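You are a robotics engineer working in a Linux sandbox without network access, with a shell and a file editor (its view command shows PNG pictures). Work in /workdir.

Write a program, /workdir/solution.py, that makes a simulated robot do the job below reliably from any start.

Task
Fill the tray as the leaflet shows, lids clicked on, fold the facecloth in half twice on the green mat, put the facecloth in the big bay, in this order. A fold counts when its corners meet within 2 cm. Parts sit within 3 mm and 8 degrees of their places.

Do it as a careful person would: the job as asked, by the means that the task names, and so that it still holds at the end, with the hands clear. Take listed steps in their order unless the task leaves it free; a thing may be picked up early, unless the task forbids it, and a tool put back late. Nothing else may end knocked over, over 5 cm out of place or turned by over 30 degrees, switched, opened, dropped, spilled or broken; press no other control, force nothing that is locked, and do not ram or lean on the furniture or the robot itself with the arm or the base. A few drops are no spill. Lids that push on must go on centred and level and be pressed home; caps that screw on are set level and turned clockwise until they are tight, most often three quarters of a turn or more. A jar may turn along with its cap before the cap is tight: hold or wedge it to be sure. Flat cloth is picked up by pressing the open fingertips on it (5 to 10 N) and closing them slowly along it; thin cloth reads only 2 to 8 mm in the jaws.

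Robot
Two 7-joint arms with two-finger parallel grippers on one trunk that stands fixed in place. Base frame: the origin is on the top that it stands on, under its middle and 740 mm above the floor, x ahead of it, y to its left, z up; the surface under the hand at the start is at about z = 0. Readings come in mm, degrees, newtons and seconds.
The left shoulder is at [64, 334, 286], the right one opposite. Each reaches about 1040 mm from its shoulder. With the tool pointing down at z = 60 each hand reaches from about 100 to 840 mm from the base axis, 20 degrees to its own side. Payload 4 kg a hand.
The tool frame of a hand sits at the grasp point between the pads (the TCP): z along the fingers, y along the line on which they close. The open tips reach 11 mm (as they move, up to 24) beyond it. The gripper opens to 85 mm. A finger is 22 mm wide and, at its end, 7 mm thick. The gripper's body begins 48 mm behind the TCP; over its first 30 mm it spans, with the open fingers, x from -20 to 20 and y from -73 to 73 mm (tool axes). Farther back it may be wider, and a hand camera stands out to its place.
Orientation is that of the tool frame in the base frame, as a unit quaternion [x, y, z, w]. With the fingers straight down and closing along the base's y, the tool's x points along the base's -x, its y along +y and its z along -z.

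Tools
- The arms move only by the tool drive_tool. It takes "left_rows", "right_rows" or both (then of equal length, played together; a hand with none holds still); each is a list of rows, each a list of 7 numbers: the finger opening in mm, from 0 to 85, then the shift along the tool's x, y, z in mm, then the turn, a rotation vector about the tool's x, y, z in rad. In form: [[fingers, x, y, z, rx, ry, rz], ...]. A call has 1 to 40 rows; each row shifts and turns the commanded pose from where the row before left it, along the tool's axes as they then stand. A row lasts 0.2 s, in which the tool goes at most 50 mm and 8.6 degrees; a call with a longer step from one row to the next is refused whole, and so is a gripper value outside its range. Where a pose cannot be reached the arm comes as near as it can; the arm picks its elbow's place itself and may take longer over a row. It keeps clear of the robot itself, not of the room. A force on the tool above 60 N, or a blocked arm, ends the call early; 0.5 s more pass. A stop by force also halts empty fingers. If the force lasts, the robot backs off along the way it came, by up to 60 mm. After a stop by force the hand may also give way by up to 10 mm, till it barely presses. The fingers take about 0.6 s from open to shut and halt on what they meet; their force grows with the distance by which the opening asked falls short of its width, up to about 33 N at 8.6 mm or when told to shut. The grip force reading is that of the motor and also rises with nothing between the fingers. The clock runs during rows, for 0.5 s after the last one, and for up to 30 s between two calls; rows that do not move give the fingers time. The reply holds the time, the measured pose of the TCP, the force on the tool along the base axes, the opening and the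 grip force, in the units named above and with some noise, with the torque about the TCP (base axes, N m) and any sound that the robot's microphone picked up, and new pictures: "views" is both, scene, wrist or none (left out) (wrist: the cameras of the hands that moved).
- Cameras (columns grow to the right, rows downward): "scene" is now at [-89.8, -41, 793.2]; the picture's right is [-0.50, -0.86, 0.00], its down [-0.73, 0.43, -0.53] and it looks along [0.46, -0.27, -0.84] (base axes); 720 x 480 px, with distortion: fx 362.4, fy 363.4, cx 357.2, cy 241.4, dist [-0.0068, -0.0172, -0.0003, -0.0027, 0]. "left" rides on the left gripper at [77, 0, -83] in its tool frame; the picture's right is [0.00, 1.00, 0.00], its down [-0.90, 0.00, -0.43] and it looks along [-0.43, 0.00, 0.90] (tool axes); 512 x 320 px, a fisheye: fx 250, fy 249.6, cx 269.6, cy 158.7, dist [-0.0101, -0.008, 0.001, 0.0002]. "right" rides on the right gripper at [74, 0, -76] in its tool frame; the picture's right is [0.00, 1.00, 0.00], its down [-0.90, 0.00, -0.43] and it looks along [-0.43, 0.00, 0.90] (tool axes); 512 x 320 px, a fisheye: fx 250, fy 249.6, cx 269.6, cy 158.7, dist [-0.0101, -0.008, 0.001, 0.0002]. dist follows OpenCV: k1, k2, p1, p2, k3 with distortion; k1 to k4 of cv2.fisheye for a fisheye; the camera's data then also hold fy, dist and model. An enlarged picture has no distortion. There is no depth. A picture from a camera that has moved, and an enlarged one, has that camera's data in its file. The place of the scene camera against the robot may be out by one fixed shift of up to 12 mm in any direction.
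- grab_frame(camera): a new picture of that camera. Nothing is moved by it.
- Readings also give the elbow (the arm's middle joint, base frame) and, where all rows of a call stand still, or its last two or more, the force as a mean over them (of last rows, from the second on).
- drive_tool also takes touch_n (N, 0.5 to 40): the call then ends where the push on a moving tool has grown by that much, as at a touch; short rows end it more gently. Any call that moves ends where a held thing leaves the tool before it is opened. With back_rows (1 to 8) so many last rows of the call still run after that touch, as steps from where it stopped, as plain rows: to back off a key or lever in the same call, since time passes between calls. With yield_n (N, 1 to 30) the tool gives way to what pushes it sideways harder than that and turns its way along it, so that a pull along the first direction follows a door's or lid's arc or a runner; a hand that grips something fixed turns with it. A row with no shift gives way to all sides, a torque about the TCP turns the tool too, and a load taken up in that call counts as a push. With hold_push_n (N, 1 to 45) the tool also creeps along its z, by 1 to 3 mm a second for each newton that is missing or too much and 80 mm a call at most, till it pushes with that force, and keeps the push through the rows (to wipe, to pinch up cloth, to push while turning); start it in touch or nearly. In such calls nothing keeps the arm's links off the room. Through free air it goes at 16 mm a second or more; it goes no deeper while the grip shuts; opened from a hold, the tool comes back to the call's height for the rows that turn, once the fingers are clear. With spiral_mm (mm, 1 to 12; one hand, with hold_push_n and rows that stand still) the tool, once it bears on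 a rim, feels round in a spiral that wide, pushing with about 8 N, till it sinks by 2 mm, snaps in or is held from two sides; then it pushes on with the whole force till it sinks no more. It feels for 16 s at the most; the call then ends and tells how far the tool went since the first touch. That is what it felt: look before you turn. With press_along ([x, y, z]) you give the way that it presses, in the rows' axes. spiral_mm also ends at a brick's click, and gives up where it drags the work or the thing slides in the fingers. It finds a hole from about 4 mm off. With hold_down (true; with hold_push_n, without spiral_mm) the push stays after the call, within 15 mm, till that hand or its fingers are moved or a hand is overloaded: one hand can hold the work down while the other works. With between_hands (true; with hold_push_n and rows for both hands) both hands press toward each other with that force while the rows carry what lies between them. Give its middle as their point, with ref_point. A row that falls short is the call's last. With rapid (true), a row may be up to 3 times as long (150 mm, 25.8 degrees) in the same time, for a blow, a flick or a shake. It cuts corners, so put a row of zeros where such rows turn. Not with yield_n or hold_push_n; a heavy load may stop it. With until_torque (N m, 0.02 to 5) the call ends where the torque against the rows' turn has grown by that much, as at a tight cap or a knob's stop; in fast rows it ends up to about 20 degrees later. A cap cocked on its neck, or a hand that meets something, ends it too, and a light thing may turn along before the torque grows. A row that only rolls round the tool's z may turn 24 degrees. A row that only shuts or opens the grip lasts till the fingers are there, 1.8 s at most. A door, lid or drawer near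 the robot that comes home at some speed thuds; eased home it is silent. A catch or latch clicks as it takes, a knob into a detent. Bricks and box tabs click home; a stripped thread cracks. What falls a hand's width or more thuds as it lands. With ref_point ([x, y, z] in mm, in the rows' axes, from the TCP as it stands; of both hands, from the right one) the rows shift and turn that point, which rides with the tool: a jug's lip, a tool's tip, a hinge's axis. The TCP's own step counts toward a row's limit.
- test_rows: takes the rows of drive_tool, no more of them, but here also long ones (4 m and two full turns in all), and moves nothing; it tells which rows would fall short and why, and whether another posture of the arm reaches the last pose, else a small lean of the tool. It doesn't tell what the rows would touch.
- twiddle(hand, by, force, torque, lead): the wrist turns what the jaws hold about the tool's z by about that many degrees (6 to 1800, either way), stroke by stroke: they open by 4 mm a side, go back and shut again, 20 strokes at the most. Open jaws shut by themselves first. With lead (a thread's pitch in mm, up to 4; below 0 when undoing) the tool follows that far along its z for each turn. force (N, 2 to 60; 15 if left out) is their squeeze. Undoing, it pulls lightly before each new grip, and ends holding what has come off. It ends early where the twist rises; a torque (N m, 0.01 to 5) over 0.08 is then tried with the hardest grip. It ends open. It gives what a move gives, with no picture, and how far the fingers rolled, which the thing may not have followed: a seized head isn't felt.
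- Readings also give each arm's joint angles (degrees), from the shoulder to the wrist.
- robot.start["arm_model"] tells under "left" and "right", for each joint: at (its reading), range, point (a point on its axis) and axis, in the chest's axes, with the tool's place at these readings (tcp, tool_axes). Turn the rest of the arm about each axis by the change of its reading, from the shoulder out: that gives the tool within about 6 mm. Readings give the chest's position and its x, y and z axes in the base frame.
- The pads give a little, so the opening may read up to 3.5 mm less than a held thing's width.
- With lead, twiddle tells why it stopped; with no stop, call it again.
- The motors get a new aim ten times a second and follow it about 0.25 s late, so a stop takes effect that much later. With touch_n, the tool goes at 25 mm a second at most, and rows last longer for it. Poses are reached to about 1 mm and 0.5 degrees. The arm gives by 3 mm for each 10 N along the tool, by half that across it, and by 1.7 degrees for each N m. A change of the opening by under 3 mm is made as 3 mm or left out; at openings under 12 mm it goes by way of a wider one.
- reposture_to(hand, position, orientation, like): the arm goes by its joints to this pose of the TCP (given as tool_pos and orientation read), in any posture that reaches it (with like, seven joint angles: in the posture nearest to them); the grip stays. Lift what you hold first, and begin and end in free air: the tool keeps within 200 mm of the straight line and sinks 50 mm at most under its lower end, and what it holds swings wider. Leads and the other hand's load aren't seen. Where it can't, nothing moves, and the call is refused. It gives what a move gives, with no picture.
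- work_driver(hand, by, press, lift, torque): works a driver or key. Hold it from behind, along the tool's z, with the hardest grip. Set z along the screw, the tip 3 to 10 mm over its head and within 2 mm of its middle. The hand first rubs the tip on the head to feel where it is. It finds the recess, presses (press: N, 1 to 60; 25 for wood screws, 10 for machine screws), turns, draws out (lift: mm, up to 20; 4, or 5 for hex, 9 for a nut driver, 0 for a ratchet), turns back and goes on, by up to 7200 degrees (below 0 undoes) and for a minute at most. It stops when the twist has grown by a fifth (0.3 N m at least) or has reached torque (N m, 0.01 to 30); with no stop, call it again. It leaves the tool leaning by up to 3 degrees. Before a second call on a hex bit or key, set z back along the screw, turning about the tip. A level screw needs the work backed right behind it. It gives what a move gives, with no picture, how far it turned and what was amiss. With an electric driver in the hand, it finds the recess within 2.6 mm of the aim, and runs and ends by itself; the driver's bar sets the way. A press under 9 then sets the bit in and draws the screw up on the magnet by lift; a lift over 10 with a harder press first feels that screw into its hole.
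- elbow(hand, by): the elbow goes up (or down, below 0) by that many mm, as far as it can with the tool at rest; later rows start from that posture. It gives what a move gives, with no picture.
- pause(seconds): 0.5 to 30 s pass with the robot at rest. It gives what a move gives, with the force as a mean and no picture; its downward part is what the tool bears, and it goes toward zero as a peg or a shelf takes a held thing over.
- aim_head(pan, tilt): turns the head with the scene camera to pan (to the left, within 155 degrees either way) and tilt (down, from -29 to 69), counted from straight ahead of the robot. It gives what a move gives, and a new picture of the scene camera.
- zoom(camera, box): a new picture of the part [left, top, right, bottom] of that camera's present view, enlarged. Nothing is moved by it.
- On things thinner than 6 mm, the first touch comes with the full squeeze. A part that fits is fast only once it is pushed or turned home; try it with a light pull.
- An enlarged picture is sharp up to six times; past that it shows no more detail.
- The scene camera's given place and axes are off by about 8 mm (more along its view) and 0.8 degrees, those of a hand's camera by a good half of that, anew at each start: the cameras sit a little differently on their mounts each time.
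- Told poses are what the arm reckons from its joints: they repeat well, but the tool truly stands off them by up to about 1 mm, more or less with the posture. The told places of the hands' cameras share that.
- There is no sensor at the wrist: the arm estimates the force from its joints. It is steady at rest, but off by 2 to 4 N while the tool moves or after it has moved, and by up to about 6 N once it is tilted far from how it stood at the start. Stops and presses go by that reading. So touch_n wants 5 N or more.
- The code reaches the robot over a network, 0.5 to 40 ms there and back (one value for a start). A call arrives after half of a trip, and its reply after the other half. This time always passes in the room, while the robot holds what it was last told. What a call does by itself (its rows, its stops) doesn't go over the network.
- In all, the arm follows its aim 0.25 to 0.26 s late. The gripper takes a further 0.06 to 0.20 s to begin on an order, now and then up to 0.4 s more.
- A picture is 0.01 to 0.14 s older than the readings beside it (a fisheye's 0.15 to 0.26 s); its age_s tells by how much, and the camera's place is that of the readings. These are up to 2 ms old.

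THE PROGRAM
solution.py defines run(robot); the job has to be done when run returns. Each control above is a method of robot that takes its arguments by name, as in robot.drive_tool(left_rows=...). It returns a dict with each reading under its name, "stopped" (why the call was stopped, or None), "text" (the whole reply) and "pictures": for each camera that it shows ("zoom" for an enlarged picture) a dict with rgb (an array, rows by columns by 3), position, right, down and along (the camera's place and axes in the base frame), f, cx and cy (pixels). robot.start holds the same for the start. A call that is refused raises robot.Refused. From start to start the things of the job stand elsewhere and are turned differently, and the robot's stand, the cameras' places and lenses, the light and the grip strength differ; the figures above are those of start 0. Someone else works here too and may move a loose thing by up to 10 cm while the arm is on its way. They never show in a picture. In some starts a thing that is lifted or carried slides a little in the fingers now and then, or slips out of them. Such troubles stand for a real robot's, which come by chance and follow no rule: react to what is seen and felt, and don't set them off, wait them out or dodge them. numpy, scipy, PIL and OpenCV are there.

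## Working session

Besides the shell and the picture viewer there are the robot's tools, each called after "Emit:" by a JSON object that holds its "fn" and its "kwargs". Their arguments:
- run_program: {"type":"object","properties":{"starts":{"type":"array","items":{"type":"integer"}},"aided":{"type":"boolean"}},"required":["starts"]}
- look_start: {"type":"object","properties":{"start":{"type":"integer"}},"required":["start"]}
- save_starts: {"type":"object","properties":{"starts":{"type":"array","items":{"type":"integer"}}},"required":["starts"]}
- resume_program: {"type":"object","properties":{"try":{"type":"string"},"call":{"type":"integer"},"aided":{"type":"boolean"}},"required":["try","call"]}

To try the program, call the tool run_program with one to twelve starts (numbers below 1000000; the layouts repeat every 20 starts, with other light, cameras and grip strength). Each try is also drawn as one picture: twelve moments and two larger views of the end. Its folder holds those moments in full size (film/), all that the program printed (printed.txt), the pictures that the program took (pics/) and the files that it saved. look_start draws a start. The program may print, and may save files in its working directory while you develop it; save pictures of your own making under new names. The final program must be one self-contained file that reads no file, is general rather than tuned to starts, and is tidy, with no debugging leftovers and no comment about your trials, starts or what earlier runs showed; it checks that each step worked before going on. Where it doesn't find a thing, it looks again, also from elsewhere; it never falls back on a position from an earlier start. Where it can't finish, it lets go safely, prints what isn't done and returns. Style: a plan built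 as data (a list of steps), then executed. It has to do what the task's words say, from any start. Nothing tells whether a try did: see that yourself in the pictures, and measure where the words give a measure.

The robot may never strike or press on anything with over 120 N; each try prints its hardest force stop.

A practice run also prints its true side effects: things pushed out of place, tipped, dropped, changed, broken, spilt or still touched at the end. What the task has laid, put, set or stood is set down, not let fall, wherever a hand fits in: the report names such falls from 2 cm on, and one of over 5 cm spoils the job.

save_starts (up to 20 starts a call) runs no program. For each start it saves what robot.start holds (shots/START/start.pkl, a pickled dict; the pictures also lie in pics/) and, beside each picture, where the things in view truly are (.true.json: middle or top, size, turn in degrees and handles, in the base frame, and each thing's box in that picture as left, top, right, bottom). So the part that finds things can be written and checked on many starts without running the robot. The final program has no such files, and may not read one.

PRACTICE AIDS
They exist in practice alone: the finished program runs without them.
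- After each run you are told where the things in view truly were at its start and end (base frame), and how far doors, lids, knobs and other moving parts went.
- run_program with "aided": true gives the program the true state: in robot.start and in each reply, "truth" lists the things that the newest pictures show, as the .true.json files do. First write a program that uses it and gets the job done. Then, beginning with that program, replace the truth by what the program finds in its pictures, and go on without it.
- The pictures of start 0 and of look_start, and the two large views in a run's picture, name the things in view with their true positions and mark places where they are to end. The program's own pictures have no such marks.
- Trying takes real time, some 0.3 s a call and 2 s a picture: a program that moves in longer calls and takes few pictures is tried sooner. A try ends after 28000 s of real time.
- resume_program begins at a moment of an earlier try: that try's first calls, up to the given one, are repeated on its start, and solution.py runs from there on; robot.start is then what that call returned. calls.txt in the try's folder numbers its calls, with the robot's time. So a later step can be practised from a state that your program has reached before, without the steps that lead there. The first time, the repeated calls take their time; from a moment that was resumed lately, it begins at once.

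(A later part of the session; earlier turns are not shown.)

View /workdir/v/m.png

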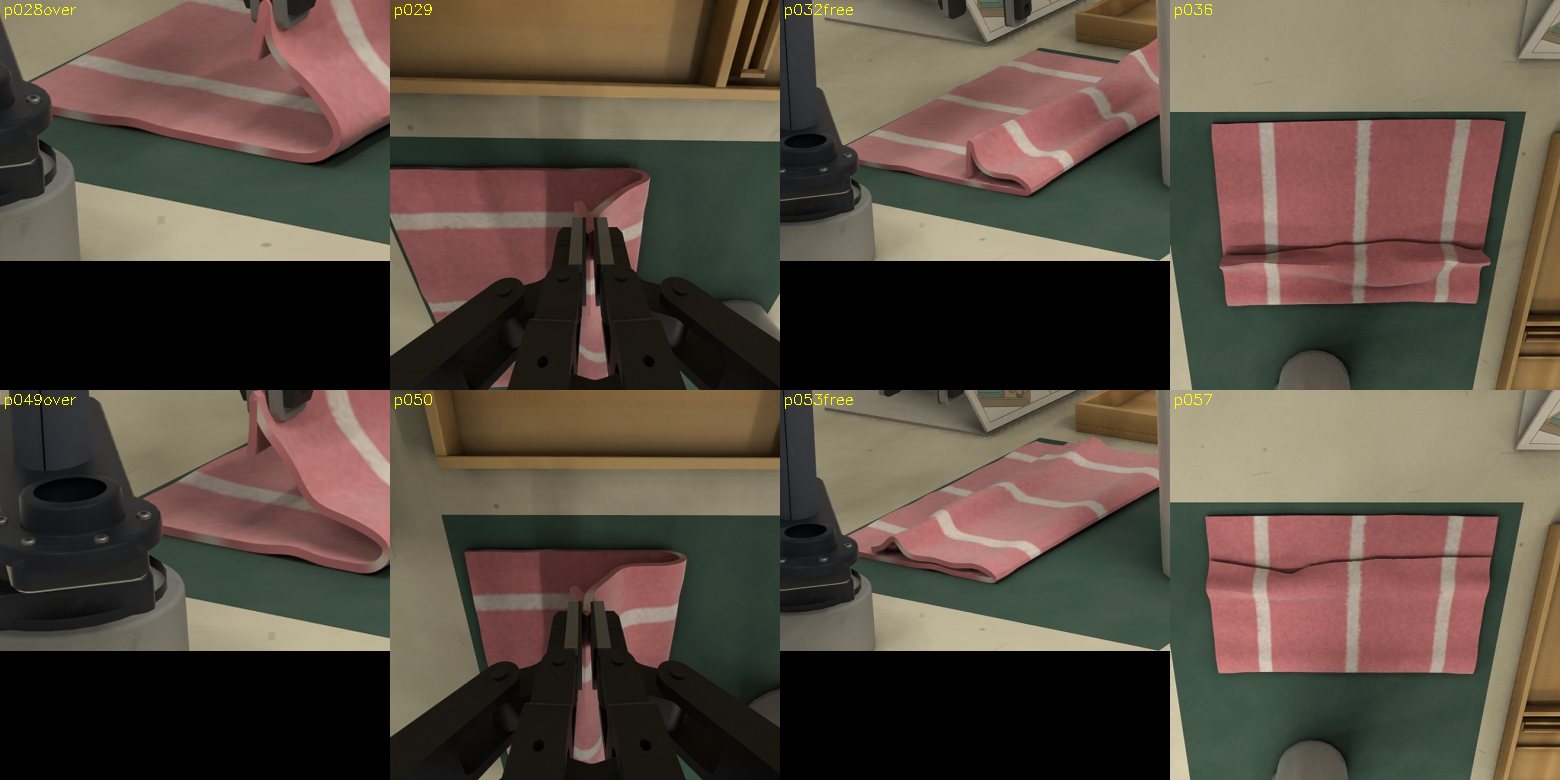

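```bash
cd /workdir && wc -l src/*.py dev/*.py && cat build.py
```

```text
   107 src/a_base.py
   113 src/a_pictures.py
   183 src/b_robot.py
   258 src/c_shapes.py
   242 src/d_fit.py
   268 src/e_bench.py
   291 src/f_parts.py
   423 src/g_cloth.py
    84 dev/common.py
    23 dev/e1.py
    36 dev/e10.py
    15 dev/e2.py
    25 dev/e3.py
    23 dev/e4.py
     9 dev/e5.py
    14 dev/e6.py
    13 dev/e7.py
    28 dev/e8.py
    50 dev/e9.py
  2205 total
import sys,glob,re,pickle,base64,zlib,os
src=''.join(open(f).read() for f in sorted(glob.glob('/workdir/src/*.py')))
open('/workdir/lib.py','w').write(src+'\ndef log(*a): print(*a)\n')
files=[a for a in sys.argv[1:] if a.endswith('.py')]; froms=[a for a in sys.argv[1:] if not a.endswith('.py')]
if files:
    saved={}
    for run in froms:   # runs that may be resumed
        n=int(re.search(r'start(\d+)',run)[1]); d='/workdir/runs/'+run
        st=pickle.load(open(d+'/first.pkl' if os.path.exists(d+'/first.pkl') else f'/workdir/shots/{n}/start.pkl','rb'))
        st['pictures']={k:{a:b for a,b in p.items() if a!='rgb'} for k,p in st['pictures'].items()}
        states=[]
        with open(d+'/state.pkl','rb') as f:
            while f.peek(1): states.append(pickle.load(f))
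        saved[n]=(st,states)
    src+='\nSAVED=%r\n'%base64.b64encode(zlib.compress(pickle.dumps(saved)))+open('/workdir/dev/common.py').read()+''.join(open(f).read() for f in files)
else:
    src=''.join(l for l in src.splitlines(True) if not re.match(r'\s*log\(',l))
open('/workdir/solution.py','w').write(src)
compile(src,'solution.py','exec')
```

```bash
cd /workdir && cat src/a_base.py src/a_pictures.py src/b_robot.py
```

```text
"""Packs a wash set: fills the tray, folds the facecloth twice and lays it in the big bay."""
import functools
import itertools
from dataclasses import dataclass

import cv2
import numpy as np
from scipy import ndimage, optimize
from scipy.spatial.transform import Rotation

UP = np.array([0.0, 0.0, 1.0])


class StepFailed(Exception):
    """A step could not be done, or its check did not pass."""


# ---------------------------------------------------------------- geometry

def unit(v):
    v = np.asarray(v, float)
    return v / np.maximum(np.linalg.norm(v, axis=-1, keepdims=True), 1e-9)


def norm(v):
    return float(np.linalg.norm(v))


def wrap(angle, period=360.0):
    return (angle + period / 2) % period - period / 2


def heading(v):
    return float(np.degrees(np.arctan2(v[1], v[0])))


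def toward(angle):
    return np.array([np.cos(np.radians(angle)), np.sin(np.radians(angle)), 0.0])


def at_height(p, z):
    return np.array([p[0], p[1], z], float)


def turn(vector):
    return Rotation.from_rotvec(vector).as_matrix()


def turn_z(angle):
    return turn(UP * np.radians(angle))


def turn_between(a, b):
    """The rotation vector, in the axes of a, that takes the axes a to the axes b."""
    return Rotation.from_matrix(a.T @ b).as_rotvec()


def hand_axes(facing, lean=0.0, lean_to=0.0):
    """Fingers down with the camera toward `facing`; the wrist then leans by `lean` toward `lean_to`."""
    x = toward(facing)
    down = np.column_stack([x, np.cross(-UP, x), -UP])
    return turn(toward(lean_to + 90) * np.radians(lean)) @ down


def split_axes(axes):
    """A hand's axes as its facing and its lean (a rotation vector)."""
    axis = np.cross(-UP, axes[:, 2])
    lean = unit(axis) * np.arctan2(norm(axis), -axes[2, 2])
    return heading(turn(-lean) @ axes[:, 0]), lean


class Pose:
    """A place with axes. `pose @ x` takes points or another pose from its frame to the outer one."""

    def __init__(self, at=(0, 0, 0), axes=None):
        self.at = np.array(at, float)
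        self.axes = np.eye(3) if axes is None else axes

    def __matmul__(self, other):
        if isinstance(other, Pose):
            return Pose(self @ other.at, self.axes @ other.axes)
        return np.asarray(other, float) @ self.axes.T + self.at

    @property
    def inverse(self):
        return Pose(-self.at @ self.axes, self.axes.T)

    @property
    def yaw(self):
        return heading(self.axes[:, 0])

    @property
    def tilt(self):
        return float(np.degrees(np.arccos(np.clip(self.axes[2, 2], -1, 1))))

    def shifted(self, by):
        return Pose(self.at + by, self.axes)

    def raised(self, by):
        return self.shifted(UP * by)

    def angle_to(self, other):
        return float(np.degrees(norm(turn_between(self.axes, other.axes))))


def standing(x, y, z=0.0, yaw=0.0):
    return Pose((x, y, z), turn_z(yaw))


# ---------------------------------------------------------------- pictures

class View:
    """An undistorted picture of a hand's camera. Its pose follows that camera's mount correction."""

    def __init__(self, picture, hand):
        self.rgb = np.asarray(picture["rgb"], np.uint8)
        self.f = float(picture["f"])
        self.middle = np.array([picture["cx"], picture["cy"]], float)
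        self.told_eye = np.array(picture["position"], float)
        self.told_axes = camera_axes(picture)
        self.mount, self.table_tint = hand.mount, hand.table_tint
        self.tool = Pose(hand.pose.at, self.told_axes @ hand.camera.axes.T)
        self.opening = hand.width
        self.other_hand = hand.other.bodies()
        self.memo = {}

    @property
    def eye(self):
        return self.told_eye + self.told_axes @ self.mount[:3]

    @property
    def axes(self):
        return self.told_axes @ turn(np.radians(self.mount[3:]))

    def project(self, points):
        local = (np.asarray(points, float) - self.eye) @ self.axes
        return local[..., :2] / np.maximum(local[..., 2:], 1e-3) * self.f + self.middle

    def rays(self, pixels):
        flat = (np.asarray(pixels, float) - self.middle) / self.f
        return unit(np.concatenate([flat, np.ones_like(flat[..., :1])], -1) @ self.axes.T)

    def on_level(self, pixels, z):
        rays, eye = self.rays(pixels), self.eye
        return eye + rays * (z - eye[2]) / np.minimum(rays[..., 2:], -1e-3)

    def frames(self, pixels, border=2):
        size = np.array(self.rgb.shape[1::-1])
        return np.all((pixels >= border) & (pixels <= size - 1 - border), -1)


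def camera_axes(picture):
    return Rotation.from_matrix(np.column_stack([picture[k] for k in ("right", "down", "along")])).as_matrix()


def sample(image, pixels):
    """Bilinear values of an image at an array of (column, row) pixels."""
    flat = np.clip(pixels, -1e4, 1e4).astype(np.float32).reshape(-1, 2)
    grid = np.concatenate([flat, np.zeros((1024 - len(flat) % 1024, 2), np.float32)]).reshape(-1, 1024, 2)
    values = cv2.remap(image, grid, None, cv2.INTER_LINEAR, borderMode=cv2.BORDER_REPLICATE)
    return values.reshape((-1,) + image.shape[2:])[:len(flat)].reshape(pixels.shape[:-1] + image.shape[2:])


def disc(radius):
    return cv2.getStructuringElement(cv2.MORPH_ELLIPSE, (2 * radius + 1,) * 2)


def per_view(function):
    """Works a picture's derived map out only once."""
    @functools.wraps(function)
    def remembered(view, *arguments):
        if (function, arguments) not in view.memo:
            view.memo[function, arguments] = function(view, *arguments)
        return view.memo[function, arguments]
    return remembered


def tints(rgb):
    """Logs of red over green, of green over blue and of the brightness."""
    logs = np.log(cv2.GaussianBlur(rgb.astype(np.float32), (0, 0), 1) + 6)
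    return np.dstack([logs[..., 0] - logs[..., 1], logs[..., 1] - logs[..., 2], logs.max(2)])


def usual_tint(rgb):
    """A first guess of the table's tint: the middle of the brighter half of a picture."""
    values = tints(np.asarray(rgb)).reshape(-1, 3)
    return np.median(values[values[:, 2] > np.median(values[:, 2])], 0)


# Each paint against the table: its palest tint, its deepest tint, a tolerance, and its range of brightness.
PAINTS = {
    "wood": ((0.14, 0.19), (0.25, 0.37), 0.06, (-1.3, 1.0)),
    "brown": ((0.14, 0.08), (0.32, 0.26), 0.05, (-2.0, -0.2)),
    "horn": ((0.22, 0.10), (0.45, 0.32), 0.07, (-3.0, -0.7)),
    "teal": ((-0.3, 0.02), (-0.9, 0.09), 0.08, (-1.2, 1.0)),
    "mat": ((-0.26, -0.02), (-0.34, -0.02), 0.06, (-2.0, -0.4)),
    "cream": ((0.02, 0.05), (0.04, 0.10), 0.03, (0.0, 1.0)),
    "blue": ((-0.22, -0.33), (-0.7, -0.8), 0.09, (-1.6, 0.6)),
    "sky": ((-0.15, -0.17), (-0.3, -0.33), 0.05, (-0.9, 1.0)),
    "orange": ((0.21, 0.42), (0.4, 1.3), 0.07, (-0.8, 1.0)),
    "red": ((0.35, 0.0), (1.2, 0.0), 0.1, (-1.2, 1.0)),
    "white": ((-0.01, -0.04), (-0.02, -0.1), 0.05, (-0.6, 1.0)),
    "paper": ((-0.02, -0.1), (0.08, 0.08), 0.06, (-0.3, 1.0)),
    "": ((0.0, 0.0), (0.1, 0.1), 0.1, (-3.0, 1.0)),
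}


@per_view
def tint_map(view):
    return tints(view.rgb) - view.table_tint.astype(np.float32)


@per_view
def paint_map(view, paint):
    """For each pixel, from 0 to 1, how much it looks like this paint."""
    pale, deep, tolerance, brightness = (np.float32(value) for value in PAINTS[paint])
    tint, light = tint_map(view)[..., :2] - pale, tint_map(view)[..., 2]
    share = np.clip(tint @ (deep - pale) / np.sum((deep - pale) ** 2), 0, 1)
    miss = np.sum((tint - share[..., None] * (deep - pale)) ** 2, -1) / tolerance ** 2
    return np.exp(-0.5 * (miss + ((light - np.clip(light, *brightness)) / 0.35) ** 2))


# ---------------------------------------------------------------- the robot

UPPER_ARM, FOREARM, WRIST_TO_TCP = 421.0, 314.0, 309.5
ROW_TIME = 0.2
FAST, STEADY, CARRYING, SLOW = 230.0, 130.0, 90.0, 50.0


def tip_reach(opening):
    """How far the fingertips stand beyond the TCP at this opening."""
    return float(np.interp(opening, [0, 20, 40, 60, 70, 85], [24.0, 24.1, 22.5, 19.0, 16.4, 11.0]))


class Hand:
    def __init__(self, rig, side):
        self.rig, self.side = rig, side
        start = rig.robot.start
        points = np.array(start["arm_model"][side]["point"]) + start["chest position"]
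        self.shoulder = at_height(points[0], points[1][2])
        self.lens = start["pictures"][side]
        self.camera = self.pose.inverse @ Pose(self.lens["position"], camera_axes(self.lens))
        self.wrist = wrist_shape(self.camera.at)
        self.mount = np.zeros(6)
        self.table_tint = usual_tint(self.lens["rgb"])
        self.fingers = 85.0

    @property
    def other(self):
        return self.rig.left if self is self.rig.right else self.rig.right

    def reading(self, name):
        return np.array(self.rig.readings[f"{self.side}_{name}"], float)

    @property
    def pose(self):
        return Pose(self.reading("tool_pos"), Rotation.from_quat(self.reading("orientation")).as_matrix())

    @property
    def width(self):
        return float(self.reading("width"))

    @property
    def force(self):
        return self.reading("ft_force")

    def outward(self, point):
        return heading(np.asarray(point) - self.shoulder)

    def wrist_angles(self, pose):
        """The forearm's twist, the wrist's bend and the hand's roll at this pose, with the elbow up."""
        span = pose @ [0, 0, -WRIST_TO_TCP] - self.shoulder
        length, out = norm(span), toward(heading(span))
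        cosine = (length ** 2 + FOREARM ** 2 - UPPER_ARM ** 2) / (2 * length * FOREARM)
        dip = np.arccos(np.clip(cosine, -1, 1)) - np.arcsin(span[2] / length)
        forearm = [-UP * np.cos(dip) - out * np.sin(dip), [-out[1], out[0], 0], out * np.cos(dip) - UP * np.sin(dip)]
        (_, _, xz), (_, _, yz), (zx, zy, zz) = np.array(forearm) @ pose.axes
        return np.degrees([np.arctan2(yz, xz), np.arccos(np.clip(zz, -1, 1)), np.arctan2(zy, zx)])

    def roll(self, pose):
        """How far the camera is turned from facing away from the shoulder; the joint ends at 175."""
        return self.wrist_angles(pose)[2]

    def slack(self, pose):
        """The least room, in mm or degrees, that the joints have at this pose."""
        length = norm(pose @ [0, 0, -WRIST_TO_TCP] - self.shoulder)
        twist, bend, roll = np.abs(self.wrist_angles(pose))
        return min(UPPER_ARM + FOREARM - 6 - length, length - 262, 110 - twist, 114 - bend, bend - 12, 155 - roll)

    def leaned(self, point, facing, room=8):
        """The most upright pose at this point that the arm reaches with some room."""
        poses = [Pose(point, hand_axes(facing, sign * lean, self.outward(point)))
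                 for lean in range(0, 61, 3) for sign in (-1, 1)]
        return next((p for p in poses if self.slack(p) >= room), None) or max(poses, key=self.slack)

    def drawn_in(self, pose):
        """This pose, drawn toward the shoulder as far as the arm's length asks."""
        span = pose @ [0, 0, -WRIST_TO_TCP] - self.shoulder
        excess = norm(span[:2]) - np.sqrt(max((UPPER_ARM + FOREARM - 11) ** 2 - span[2] ** 2, 0))
        return pose.shifted(-toward(heading(span)) * max(excess, 0))

    def between(self, start, goal):
        """The straight way between two poses as a function of the share gone, and its turn in degrees."""
        (facing, lean), (goal_facing, goal_lean) = split_axes(start.axes), split_axes(goal.axes)
        rolled = self.roll(goal) - self.roll(start)
        swing = rolled + wrap(goal_facing - facing - rolled)

        def pose_at(share):
            return Pose(start.at + (goal.at - start.at) * share,
                        turn(lean + (goal_lean - lean) * share) @ hand_axes(facing + swing * share))
        return pose_at, abs(swing) * 0.3 + np.hypot(swing * 0.7, np.degrees(norm(goal_lean - lean)))

    def move(self, *poses, speed=FAST, fingers=None, rest=0, **options):
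        if fingers is not None:
            self.fingers = float(np.clip(fingers, 0, 85))
        return self.rig.move({self: poses}, speed, rest, **options)

    def shift(self, by, **options):
        return self.move(self.pose.shifted(by), **options)

    def settle_at(self, pose, within=0.35):
        """Goes to a pose nearby and takes out what is left of the error."""
        for _ in range(3):
            if norm(self.pose.at - pose.at) < within and self.pose.angle_to(pose) < 0.4:
                break
            self.move(pose, speed=SLOW, rest=1)

    def set_fingers(self, opening, rows=1, rest=1, **options):
        steps = list(np.linspace(min(self.width, 85), opening, rows + 1)[1:]) + [opening] * rest
        self.fingers = float(opening)
        return self.rig.drive({self: [[w, 0, 0, 0, 0, 0, 0] for w in np.clip(steps, 0, 85)]}, **options)

    def stay(self, rows, **options):
        return self.rig.drive({self: [[self.fingers, 0, 0, 0, 0, 0, 0]] * rows}, **options)

    def press_down(self, force, rows, **options):
        return self.stay(rows, hold_push_n=force, press_along=(-UP @ self.pose.axes).tolist(), **options)

    def bodies(self):
        return [(gripper_shape(round(self.width)), self.pose), (self.wrist, self.pose)]

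    def look(self, point=None, radius=None):
        """An enlarged picture around a point, or a wide one of all that lies before the fingers."""
        height, width = self.lens["rgb"].shape[:2]
        middle, half = np.array([self.lens["cx"], 140.0]), 140.0
        if point is not None:
            local = (self.pose @ self.camera).inverse @ point - self.mount[:3]
            off_axis = np.arctan2(norm(local[:2]), local[2])
            middle = unit(local[:2]) * off_axis * self.lens["f"] + [self.lens["cx"], self.lens["cy"]]
            half = float(np.clip(self.lens["f"] * np.arctan2(radius, norm(local)), 36, 150))
        middle = np.clip(middle, half, [width - half, height - half])
        box = [int(round(v)) for v in (*(middle - half), *(middle + half))]
        return View(self.rig.call("zoom", camera=self.side, box=box)["pictures"]["zoom"], self)


class Rig:
    """The robot with its latest readings."""

    def __init__(self, robot):
        self.robot = robot
        self.readings = dict(robot.start)
        self.clicks = 0
        self.left, self.right = Hand(self, "left"), Hand(self, "right")

    def call(self, name, **arguments):
        try:
            reply = getattr(self.robot, name)(**arguments)
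        except self.robot.Refused as refusal:
            raise StepFailed(f"the robot refused {name}: {refusal}") from None
        self.readings.update(reply)
        self.clicks += any(sound in str(reply.get("heard")) for sound in ("click", "snap"))
        return reply

    def drive(self, rows, **options):
        """Plays rows for one hand or both; returns the reply of the last call made."""
        for first in range(0, len(next(iter(rows.values()))), 40):
            lists = {f"{hand.side}_rows": np.array(r[first:first + 40], float).tolist() for hand, r in rows.items()}
            reply = self.call("drive_tool", **lists, **options)
            if reply["stopped"]:
                break
        return reply

    def move(self, paths, speed=FAST, rest=0, **options):
        """Takes each hand through its poses, all in step, easing in and out."""
        last = {hand: hand.pose for hand in paths}
        rows = {hand: [] for hand in paths}
        legs = list(zip(*paths.values()))
        for number, goals in enumerate(legs):
            ways = {hand: hand.between(last[hand], goal) for hand, goal in zip(paths, goals)}
            count = max(max(norm(way(1).at - way(0).at) / (speed * ROW_TIME), angle / np.clip(speed / 20, 3, 7.5))
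                        for way, angle in ways.values())
            steps = [1.0] * max(1, int(np.ceil(count)))
            if speed > SLOW and count > 0.6:
                steps = [0.45] * (number == 0) + steps + [0.6, 0.25] * (number == len(legs) - 1)
            for share in np.cumsum(steps) / sum(steps):
                for hand, (way, _) in ways.items():
                    pose = way(share)
                    rows[hand].append([hand.fingers, *(last[hand].inverse @ pose.at),
                                       *turn_between(last[hand].axes, pose.axes)])
                    last[hand] = pose
        for hand in paths:
            rows[hand] += [[hand.fingers, 0, 0, 0, 0, 0, 0]] * rest
        return self.drive(rows, **options)
```

```bash
cd /workdir && cat src/g_cloth.py
```

```text
# ---------------------------------------------------------------- seeing the cloth

PINK = (0.26, -0.04)
CLOTH_SIDE = 300.0


def largest_outline(mask):
    outlines = cv2.findContours(mask, cv2.RETR_EXTERNAL, cv2.CHAIN_APPROX_NONE)[0]
    return max(outlines, key=cv2.contourArea, default=np.zeros((1, 1, 2), np.int32))[:, 0]


def box_round(points):
    """The smallest rectangle round these points: its pose, turned by 45 degrees at most, and its size."""
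    (x, y), size, angle = cv2.minAreaRect(np.float32(points[:, :2]))
    return standing(x, y, 0, wrap(angle, 90)), np.array(size if abs(wrap(angle, 180)) < 45 else size[::-1])


@dataclass
class Tip:
    """A point that sticks out of the outline, the way inward, its likeness to a corner and its place on the outline."""
    at: np.ndarray
    inward: np.ndarray
    squareness: float
    mark: float


class Spread:
    """The cloth's outline as seen from above, in the mat's frame, on a map with a cell for each millimetre."""
    HALF = 450

    def __init__(self, bench, views, level=3.0):
        cells = np.stack(np.meshgrid(*[np.arange(-self.HALF, self.HALF)] * 2), -1)
        ground = bench.poses[MAT] @ np.insert(cells.astype(float), 2, level, -1)
        on_mat = np.all(np.abs(cells) < MAT.shape.size[:2] / 2 - 6, -1)
        pink, pale, shown = np.zeros((3, *on_mat.shape))
        for view in views:
            clear = open_pixels(view).copy()
            for shape, pose in (*view.other_hand, *((t.shape, bench.poses[t]) for t in (MAST, ARM_FOOT, LEAFLET))):
                clear &= ~silhouette(view, shape, pose, 2)
            red, yellow, light = np.moveaxis(tint_map(view), 2, 0)
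            layers = np.dstack([(red > PINK[0]) & (yellow < PINK[1] + 0.15 * red), (red > -0.1) & (light > -0.5), clear])
            seen = sample((layers & clear[..., None]).astype(np.float32), view.project(ground))
            pink, pale, shown = pink + seen[..., 0], pale + seen[..., 1], shown + seen[..., 2]
        pink = cv2.morphologyEx(np.uint8(pink > 0.55 * shown), cv2.MORPH_OPEN, disc(1))
        striped = (pale > 0.55 * shown) & on_mat & (cv2.dilate(pink, disc(14)) > 0)
        bridged = (cv2.morphologyEx(pink, cv2.MORPH_CLOSE, disc(16)) > 0) & ~on_mat
        mask = cv2.morphologyEx(np.uint8((pink > 0) | striped | bridged), cv2.MORPH_CLOSE, disc(3))
        outline = largest_outline(mask)
        self.area = cv2.contourArea(outline)
        self.outline = np.insert(outline.astype(float) - self.HALF, 2, 0, -1)
        self.sure = cv2.erode(np.uint8(shown > 0.9), disc(5))[outline[:, 1], outline[:, 0]] > 0
        smooth = ndimage.gaussian_filter1d(self.outline, 3, axis=0, mode="wrap")
        self.marks = np.linalg.norm(smooth - np.roll(smooth, 1, 0), axis=1).cumsum()

    def run_from(self, index, way, first=8, last=45):
        """The straight line through a stretch of the outline: a point, its direction and the stretch's waviness."""
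        points = self.outline[(index + way * np.arange(first, last)) % len(self.outline)]
        _, sizes, directions = np.linalg.svd(points - points.mean(0), full_matrices=False)
        return points.mean(0), directions[0] * np.sign(directions[0] @ (points[-1] - points[0])), sizes[1] / 6

    def tips(self):
        before, after = (unit(np.roll(self.outline, k, 0) - self.outline) for k in (22, -22))
        sharp = (1 + np.sum(before * after, 1)) * (np.cross(before, after)[:, 2] > 0) * self.sure
        sharp = ndimage.gaussian_filter1d(sharp, 2, mode="wrap")
        found = []
        for index in np.flatnonzero((sharp == ndimage.maximum_filter1d(sharp, 35, mode="wrap")) & (sharp > 0.15)):
            (p, one, wavy), (q, two, other_wavy) = (self.run_from(index, way) for way in (-1, 1))
            angle, at = np.degrees(np.arccos(np.clip(one @ two, -1, 1))), self.outline[index]
            crossing = p + one * np.linalg.lstsq(np.column_stack([one, -two]), q - p, rcond=None)[0][0]
            flaws = [(angle - 88) / 20, max(wavy, other_wavy) / 2, norm(crossing - at) / 7]
            found.append(Tip(crossing if flaws[2] < 1 else at, unit(before[index] + after[index]),
                             float(np.exp(-0.5 * np.sum(np.square(flaws)))), self.marks[index]))
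        return found

    def hem(self):
        """The two corners, left first, of a whole edge that lies bare on the far side; or None."""
        best, pair = 0.2, None
        for first, second in itertools.permutations(self.tips, 2):
            span, length = second.at - first.at, (second.mark - first.mark) % self.marks[-1]
            square = min(first.inward @ toward(heading(span) - 45), second.inward @ toward(heading(span) - 135))
            if (abs(length - CLOTH_SIDE) < 40 and norm(span) > 0.85 * length and abs(heading(span)) < 55
                    and square > 0.82 and min(first.squareness, second.squareness) > best):
                best, pair = min(first.squareness, second.squareness), (first, second)
        return pair

    def tip_near(self, point):
        return min(self.tips, key=lambda tip: norm(tip.at - point) - 40 * tip.squareness, default=None)

    def box(self):
        return box_round(self.outline)


def find_mat(bench):
    """Finds the mat as the largest green patch that has a mat's measures."""
    hand, tray = bench.rig.left, bench.poses[TRAY]
    for point in ([-330, 70, 390], [-300, 20, 450], [-400, 120, 450], [-280, 160, 450]):
        view = bench.look_from(hand, tray @ point, tray.yaw + 90)
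        outline = largest_outline(cv2.morphologyEx(np.uint8(paint_map(view, "mat") > 0.3), cv2.MORPH_CLOSE, disc(2)))
        pose, size = box_round(tray.inverse @ view.on_level(outline, 0))
        log('mat', size, terr(bench.rig, MAT, tray @ pose))
        if np.abs(size - MAT.shape.size[:2]).max() < 25:
            bench.poses[MAT] = tray @ pose
            return
    raise StepFailed("the green mat was not found")


def watch_cloth(bench, hand, level=3.0):
    """Looks down on the mat."""
    mat = bench.poses[MAT]
    hand.fingers = 85.0
    point = [-20 if hand is bench.rig.left else 80, 75, 390]
    spread = Spread(bench, [bench.look_from(hand, mat @ point, mat.yaw + 90)], level)
    log('  see', show_spread(bench, spread))
    return spread


# ---------------------------------------------------------------- handling the cloth

PINCH = 48.0
TO_TIPS = Pose((0, 0, 24))


def fingertips(bench, hand):
    return bench.poses[MAT].inverse @ (hand.pose @ TO_TIPS.at)


def facing_of(bench, hand):
    return wrap(split_axes(hand.pose.axes)[0] - bench.poses[MAT].yaw)


def arm_room(bench, hand, pose):
    """Above 0 where the arm reaches the pose and the hand is well clear of the right arm's foot."""
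    room = hand.slack(pose) - 6
    for shape in (hand.wrist, gripper_shape(40)):
        if room > 0:
            room = min(room, gap_between(shape, pose, ARM_FOOT.shape, bench.poses[ARM_FOOT], 31) - 30)
    return room


def holding_pose(bench, hand, point, facing):
    """The most upright pose with the fingertips at this point of the mat's frame."""
    mat = bench.poses[MAT]
    ways = hand.outward(mat @ point) + 180, bench.rig.right.outward(mat @ point)
    poses = [Pose(mat @ point, hand_axes(mat.yaw + facing, lean, way)) @ TO_TIPS.inverse
             for lean in range(0, 53, 4) for way in ways]
    room = functools.partial(arm_room, bench, hand)
    return next((pose for pose in poses if room(pose) > 0), None) or max(poses, key=room)


def pinching_pose(bench, hand, point, way, opening, slant=0):
    """The handiest pose with one fingertip at a point of the mat's frame and the other this way from it; or None."""
    mat = bench.poses[MAT]
    options = []
    for flip, lean in itertools.product((-90, 90), range(-32, 33, 4)):
        facing = mat.yaw + way + flip
        axes = turn(toward(mat.yaw + way - 90) * np.radians(slant)) @ hand_axes(facing, lean, facing)
        pose = Pose(mat @ (point + toward(way) * opening / 2), axes) @ TO_TIPS.inverse
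        options.append((abs(lean) + 0.1 * abs(wrap(way + flip - 20)), pose))
    for _, pose in sorted(options, key=lambda option: option[0]):
        ends = [pose, pose.shifted(toward(mat.yaw + way) * opening / 2)]
        if all(arm_room(bench, hand, end) > 0 for end in ends) and (
                bench.hand_gap(hand, pose.raised(12), opening, [MAT], 6) > 5) and all(
                gap_between(shape, end, *other, 30) > 25
                for shape in (gripper_shape(40), hand.wrist) for end in ends for other in hand.other.bodies()):
            return pose
    return None


def pinch(bench, hand, point, ways, opening=PINCH, slant=0):
    """Presses the open fingertips on the cloth and draws the one at `point` to the other; None if out of reach."""
    for way in ways:
        pose = pinching_pose(bench, hand, point, way, opening, slant)
        if pose:
            break
    else:
        return None
    hand.fingers = opening
    hand.move(*plan_route(bench, hand, pose.raised(60), None), pose.raised(16))
    if norm(hand.pose.at - pose.raised(16).at) > 8:
        back_away(bench, hand)
        return None
    hand.move(pose.raised(-6), speed=SLOW, touch_n=6)
    log('  touch', fingertips(bench, hand)[2], hand.force[2])
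    rows = round(opening / 4)
    step = toward(bench.poses[MAT].yaw + way) @ pose.axes * (opening - 4) / 2 / rows
    closing = [[width, *step, 0, 0, 0] for width in np.linspace(opening, 0, rows + 1)[1:]]
    hand.fingers = 0.0
    bench.rig.drive({hand: [[opening] + [0] * 6] * 2 + closing + [[0] * 7] * 2},
                    hold_push_n=7, press_along=(-UP @ pose.axes).tolist())
    log('  pinch', hand.side, point[:2], 'way %.0f face %.0f lean %.0f' % (way, facing_of(bench, hand), 180 - pose.tilt), 'z %.1f' % fingertips(bench, hand)[2], 'w', hand.width, cloth_truth(bench))
    if not holds_cloth(hand):
        let_go(hand)
    return holds_cloth(hand)


def holds_cloth(hand):
    return hand.fingers == 0 and hand.width > 1.2


def let_go(*hands):
    """Opens the fingers only a little while they are low, so that they drag nothing."""
    rig = hands[0].rig
    rig.drive({hand: [[width] + [0] * 6 for width in (16, 24, 24)] for hand in hands})
    for height, opening in ((20, 24.0), (50, 60.0)):
        for hand in hands:
            hand.fingers = opening
        rig.move({hand: [hand.pose.raised(height)] for hand in hands}, CARRYING)


def smooth_out(bench, hand, way, opening, force=7):
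    """Undoes a pinch on the table: one fingertip stays and the other strokes the cloth flat, this way."""
    rows, axes = round(opening / 5), hand.pose.axes
    step = toward(bench.poses[MAT].yaw + way) @ axes * (opening - hand.width) / 2 / rows
    stroke = [[width, *step, 0, 0, 0] for width in np.linspace(hand.width, opening, rows + 1)[1:]]
    hand.fingers = opening
    bench.rig.drive({hand: [[0] * 7] * 3 + stroke + [[opening] + [0] * 6]}, hold_push_n=force, press_along=(-UP @ axes).tolist())
    log('  smoothed', fingertips(bench, hand), hand.force, cloth_truth(bench))


def back_away(bench, hand):
    """Draws a hand that the robot has halted near the other arm away from it."""
    hand.shift(toward(hand.other.outward(hand.pose.at)) * 50 + UP * 40, speed=STEADY)


def park(bench, hand):
    point = (355, 0, 240) if hand is bench.rig.right else (-170, 230, 260)
    if norm(fingertips(bench, hand) - point) > 20:
        bench.travel(hand, holding_pose(bench, hand, point, 30), rest=0)


def lead(bench, ways, facings, speed=STEADY):
    """Leads the fingertips of hands that hold the cloth through points of the mat's frame."""
    paths = {hand: [holding_pose(bench, hand, point, facing) for point in ways[hand]]
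             for hand, facing in zip(ways, facings)}
    bench.rig.move(paths, speed)
    log('  led', *[(h.width, int(norm(h.pose.at - paths[h][-1].at))) for h in ways], cloth_truth(bench))
    if not all(holds_cloth(hand) for hand in ways):
        raise Slipped


def side_by_side(rig, span, way):
    """The points for both hands to follow a way of (y, z) points across the mat, this far apart."""
    return {hand: [(20 + side * span / 2, y, z) for y, z in way] for hand, side in ((rig.left, -1), (rig.right, 1))}


def far_limit(bench):
    """How far across the mat the cloth may lie without touching the leaflet."""
    foot = bench.poses[MAT].inverse @ bench.poses[LEAFLET] @ LEAFLET.shape.cloud
    return float(foot[np.abs(foot[:, 0]) < 190, 1].min(initial=220)) - 5


def draw_out(bench, hand):
    """Lifts the cloth with one hand and lays it out so that its lowest corner trails; returns the way that it points."""
    if hand is bench.rig.left:
        way = [(60, 90, 400), (225, 70, 425)], [(140, 85, 310), (-235, 215, 40)]
    else:
        way = [(60, 120, 400), (-150, 190, 420)], [(-80, 150, 300), (185, -30, 40)]
    lead(bench, {hand: [at_height(fingertips(bench, hand), 180), *way[0]]}, [20], FAST)
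    lead(bench, {hand: way[1]}, [20], 170)
    return toward(heading(np.subtract(*way[1])))


def hang_between(bench, span, facings, height):
    """Lifts the cloth with both hands till it hangs free over the mat's far edge."""
    far = far_limit(bench)
    ways = side_by_side(bench.rig, span, [(far - 70, height + 20), (far, height)])
    lead(bench, {hand: [at_height(fingertips(bench, hand), 120), *way] for hand, way in ways.items()}, facings, 170)


def lay_out(bench):
    """Hangs the cloth between both hands and lays it toward the robot, so that its lowest corners trail."""
    hands = bench.rig.left, bench.rig.right
    line = fingertips(bench, hands[1]) - fingertips(bench, hands[0])
    span, far = float(np.clip(norm(line) - 4, 170, 350)), far_limit(bench)
    facings = [np.clip(wrap(facing_of(bench, hand) - heading(line)), *limits)
               for hand, limits in zip(hands, ((-90, 90), (-60, 30)))]
    if span < 215:
        facings[0] = np.copysign(90, facings[0])
    log('  lay', span, facings)
    hang_between(bench, span, facings, 305)
    lead(bench, side_by_side(bench.rig, span, [(far - 55, 200), (far - 140, 110), (-60, 30)]), facings)
    return toward(90)


def pinch_tip(bench, hand, tips):
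    """Pinches the first of these tips that the hand reaches; returns it if it then holds the cloth."""
    for tip in tips:
        side = np.copysign(1, wrap(heading(fingertips(bench, hand.other) - tip.at) - heading(tip.inward)))
        caught = pinch(bench, hand, tip.at + tip.inward * 17, heading(tip.inward) + side * np.array([42, -42, 20, -20, 0]))
        if caught is not None:
            return tip if caught else None
    return None


def open_hem(bench):
    """Works the cloth open, corner by corner, till one of its edges lies bare; returns that edge's corners."""
    rig, trust, trailing, misses = bench.rig, {}, toward(90), 0
    for _ in range(16):
        holder = next((hand for hand in (rig.left, rig.right) if holds_cloth(hand)), None)
        hand = holder.other if holder else rig.left
        if not holder:
            park(bench, rig.right)
        spread = watch_cloth(bench, hand)
        if holder and (spread.hem() or misses > 1):
            let_go(holder)
            misses = 0
        elif spread.hem():
            return spread.hem()
        else:
            tips = sorted(spread.tips, key=lambda tip: -tip.at @ trailing - (60 if holder else 200) * tip.squareness)
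            tip = pinch_tip(bench, hand, tips[misses // 2 % max(len(tips), 1):])
            misses = 0 if tip else misses + 1
            if tip:
                trust = {hand: (tip.squareness + 0.4 * bool(holder)) / max(1, hand.width / 5) ** 2,
                         hand.other: 0.7 * trust.get(hand.other, 0)}
                trailing = lay_out(bench) if holder else draw_out(bench, hand)
                if holder:
                    let_go(min(trust, key=trust.get))
    raise StepFailed("the facecloth could not be spread")


def put_cloth_down(bench):
    """After a slip: lays out what one hand still holds."""
    hands = sorted((bench.rig.left, bench.rig.right), key=holds_cloth)
    for hand in hands:
        if holds_cloth(hand):
            draw_out(bench, hand)
        if hand.fingers == 0:
            let_go(hand)
        park(bench, hand)


def fold_hem_over(bench, corners):
    """Takes two corners, lays half of the cloth down and brings them onto the other two; tells whether it got there."""
    rig, hands, far = bench.rig, (bench.rig.left, bench.rig.right), far_limit(bench)
    for hand, corner, side in zip(hands, corners, (-1, 1)):
        way = heading(corner.inward) + side * 45
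        if not pinch(bench, hand, corner.at + toward(way) * 10 + toward(way - side * 90) * 15, [way, way - side * 20]):
            if holds_cloth(hand.other):
                let_go(hand.other)
            return False
    span, flap = CLOTH_SIDE - 36, PINCH + 10
    drop = CLOTH_SIDE - flap
    hang_between(bench, span, (0, 0), drop + 15)
    lead(bench, side_by_side(rig, span, [(far - 80, drop - 50), (far - 175, 115), (far - 150, 85)]), (0, 0), CARRYING)
    ends = []
    for hand, side in zip(hands, (-1, 1)):
        expected = np.array([20 + side * CLOTH_SIDE / 2, far - 40, 0])
        spread = Spread(bench, [hand.look(bench.poses[MAT] @ (expected - [side * 25, 25, 0]), 120)])
        log('  half', show_spread(bench, spread))
        ends.append(spread.tip_near(expected))
    if not all(ends) or abs(norm(ends[1].at - ends[0].at) - CLOTH_SIDE) > 16:
        lead(bench, side_by_side(rig, span, [(far - 190, 90), (-60, 30)]), (0, 0))
        let_go(*hands)
        return False
    hem = standing(*(ends[0].at + ends[1].at) / 2, heading(ends[1].at - ends[0].at))
    way = [(-flap - 15, 45), (-flap + 4, RELEASE)]
    lead(bench, {hand: hem @ [(side * span / 2, y, z) for y, z in way] for hand, side in zip(hands, (-1, 1))},
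         [hem.yaw] * 2, CARRYING)
    log('  over', *[h.look(h.pose.at, 110).n for h in hands], hem.at, hem.yaw)
    let_go(*hands)
    return True


def lies_folded(spread, size):
    """Whether the outline is a full rectangle of about this size."""
    found = spread.box()[1]
    log('  box', spread.box()[0].at, spread.box()[0].yaw, found, spread.area / found.prod())
    return np.abs(found - size).max() < 25 and spread.area > 0.85 * found.prod()


def first_fold(bench):
    for _ in range(6):
        try:
            if fold_hem_over(bench, open_hem(bench)):
                park(bench, bench.rig.right)
                spread = watch_cloth(bench, bench.rig.left, 6)
                if lies_folded(spread, (CLOTH_SIDE, CLOTH_SIDE / 2)):
                    return spread
        except Slipped:
            put_cloth_down(bench)
    raise StepFailed("the first fold did not come right")


def second_fold(bench, spread):
    hand = bench.rig.left
    box, (length, width) = spread.box()
    if not pinch(bench, hand, box @ [-length / 2 + 14, ACROSS, 0], [box.yaw], PINCH + 4):
        raise StepFailed("the end of the facecloth was not caught")
    facing, reach = facing_of(bench, hand), length / 2 - PINCH - 18
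    lead(bench, {hand: box @ [(-0.75 * reach, ACROSS, 0.55 * reach), (0, ACROSS, reach), (20, ACROSS, 0.9 * reach)]}, [facing], CARRYING)
    expected = box @ [length / 2, width / 2, 0]
    before = spread.tip_near(expected)
    now = Spread(bench, [hand.look(bench.poses[MAT] @ (expected - [30, 30, 0]), 120)], 6)
    log('  half', before.at, show_spread(bench, now))
    now = now.tip_near(expected)
    if now and norm(now.at - before.at) < 40:
        box = box.shifted(now.at - before.at)
    lead(bench, {hand: box @ [(0.75 * reach, ACROSS, 0.6 * reach), (reach + 4, ACROSS, RELEASE + 8)]}, [facing], CARRYING)
    log('  over', hand.look(hand.pose.at, 130).n)
    let_go(hand)
    spread = watch_cloth(bench, hand, 12)
    lies_folded(spread, (CLOTH_SIDE / 2, CLOTH_SIDE / 2))
    return spread


def stow_cloth(bench, spread):
    rig, hand = bench.rig, bench.rig.right
    box, (length, width) = spread.box()
    park(bench, rig.left)
    point, way = [((length / 2 - 16, 0, 0), 180), ((25, 45, 0), -90), ((length / 2 - 30, width / 2 - 30, 0), -135)][STOW]
    if not pinch(bench, hand, box @ point, [box.yaw + way], 60):
        raise StepFailed("the folded facecloth was not caught")
    bay = bench.poses[MAT].inverse @ bench.poses[TRAY] @ standing(0, 63, 8)
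    facing, held = facing_of(bench, hand) - box.yaw + bay.yaw, box.inverse @ fingertips(bench, hand)
    lead(bench, {hand: [box @ (held + UP * 110), bay @ (held + [-50, 0, 110])]}, [facing], CARRYING)
    log('  hung', rig.left.look(hand.pose.at - UP * 60, 130).n, hand.look().n)
    lead(bench, {hand: bay @ (held + [(-20, 0, 60), (0, 0, 20), (0, 0, 6)])}, [facing], CARRYING)
    let_go(hand)
    log('  stowed', bench.look_from(hand, bench.poses[TRAY] @ [0, 100, 230], bench.poses[TRAY].yaw + 90).n, cloth_truth(bench))
```

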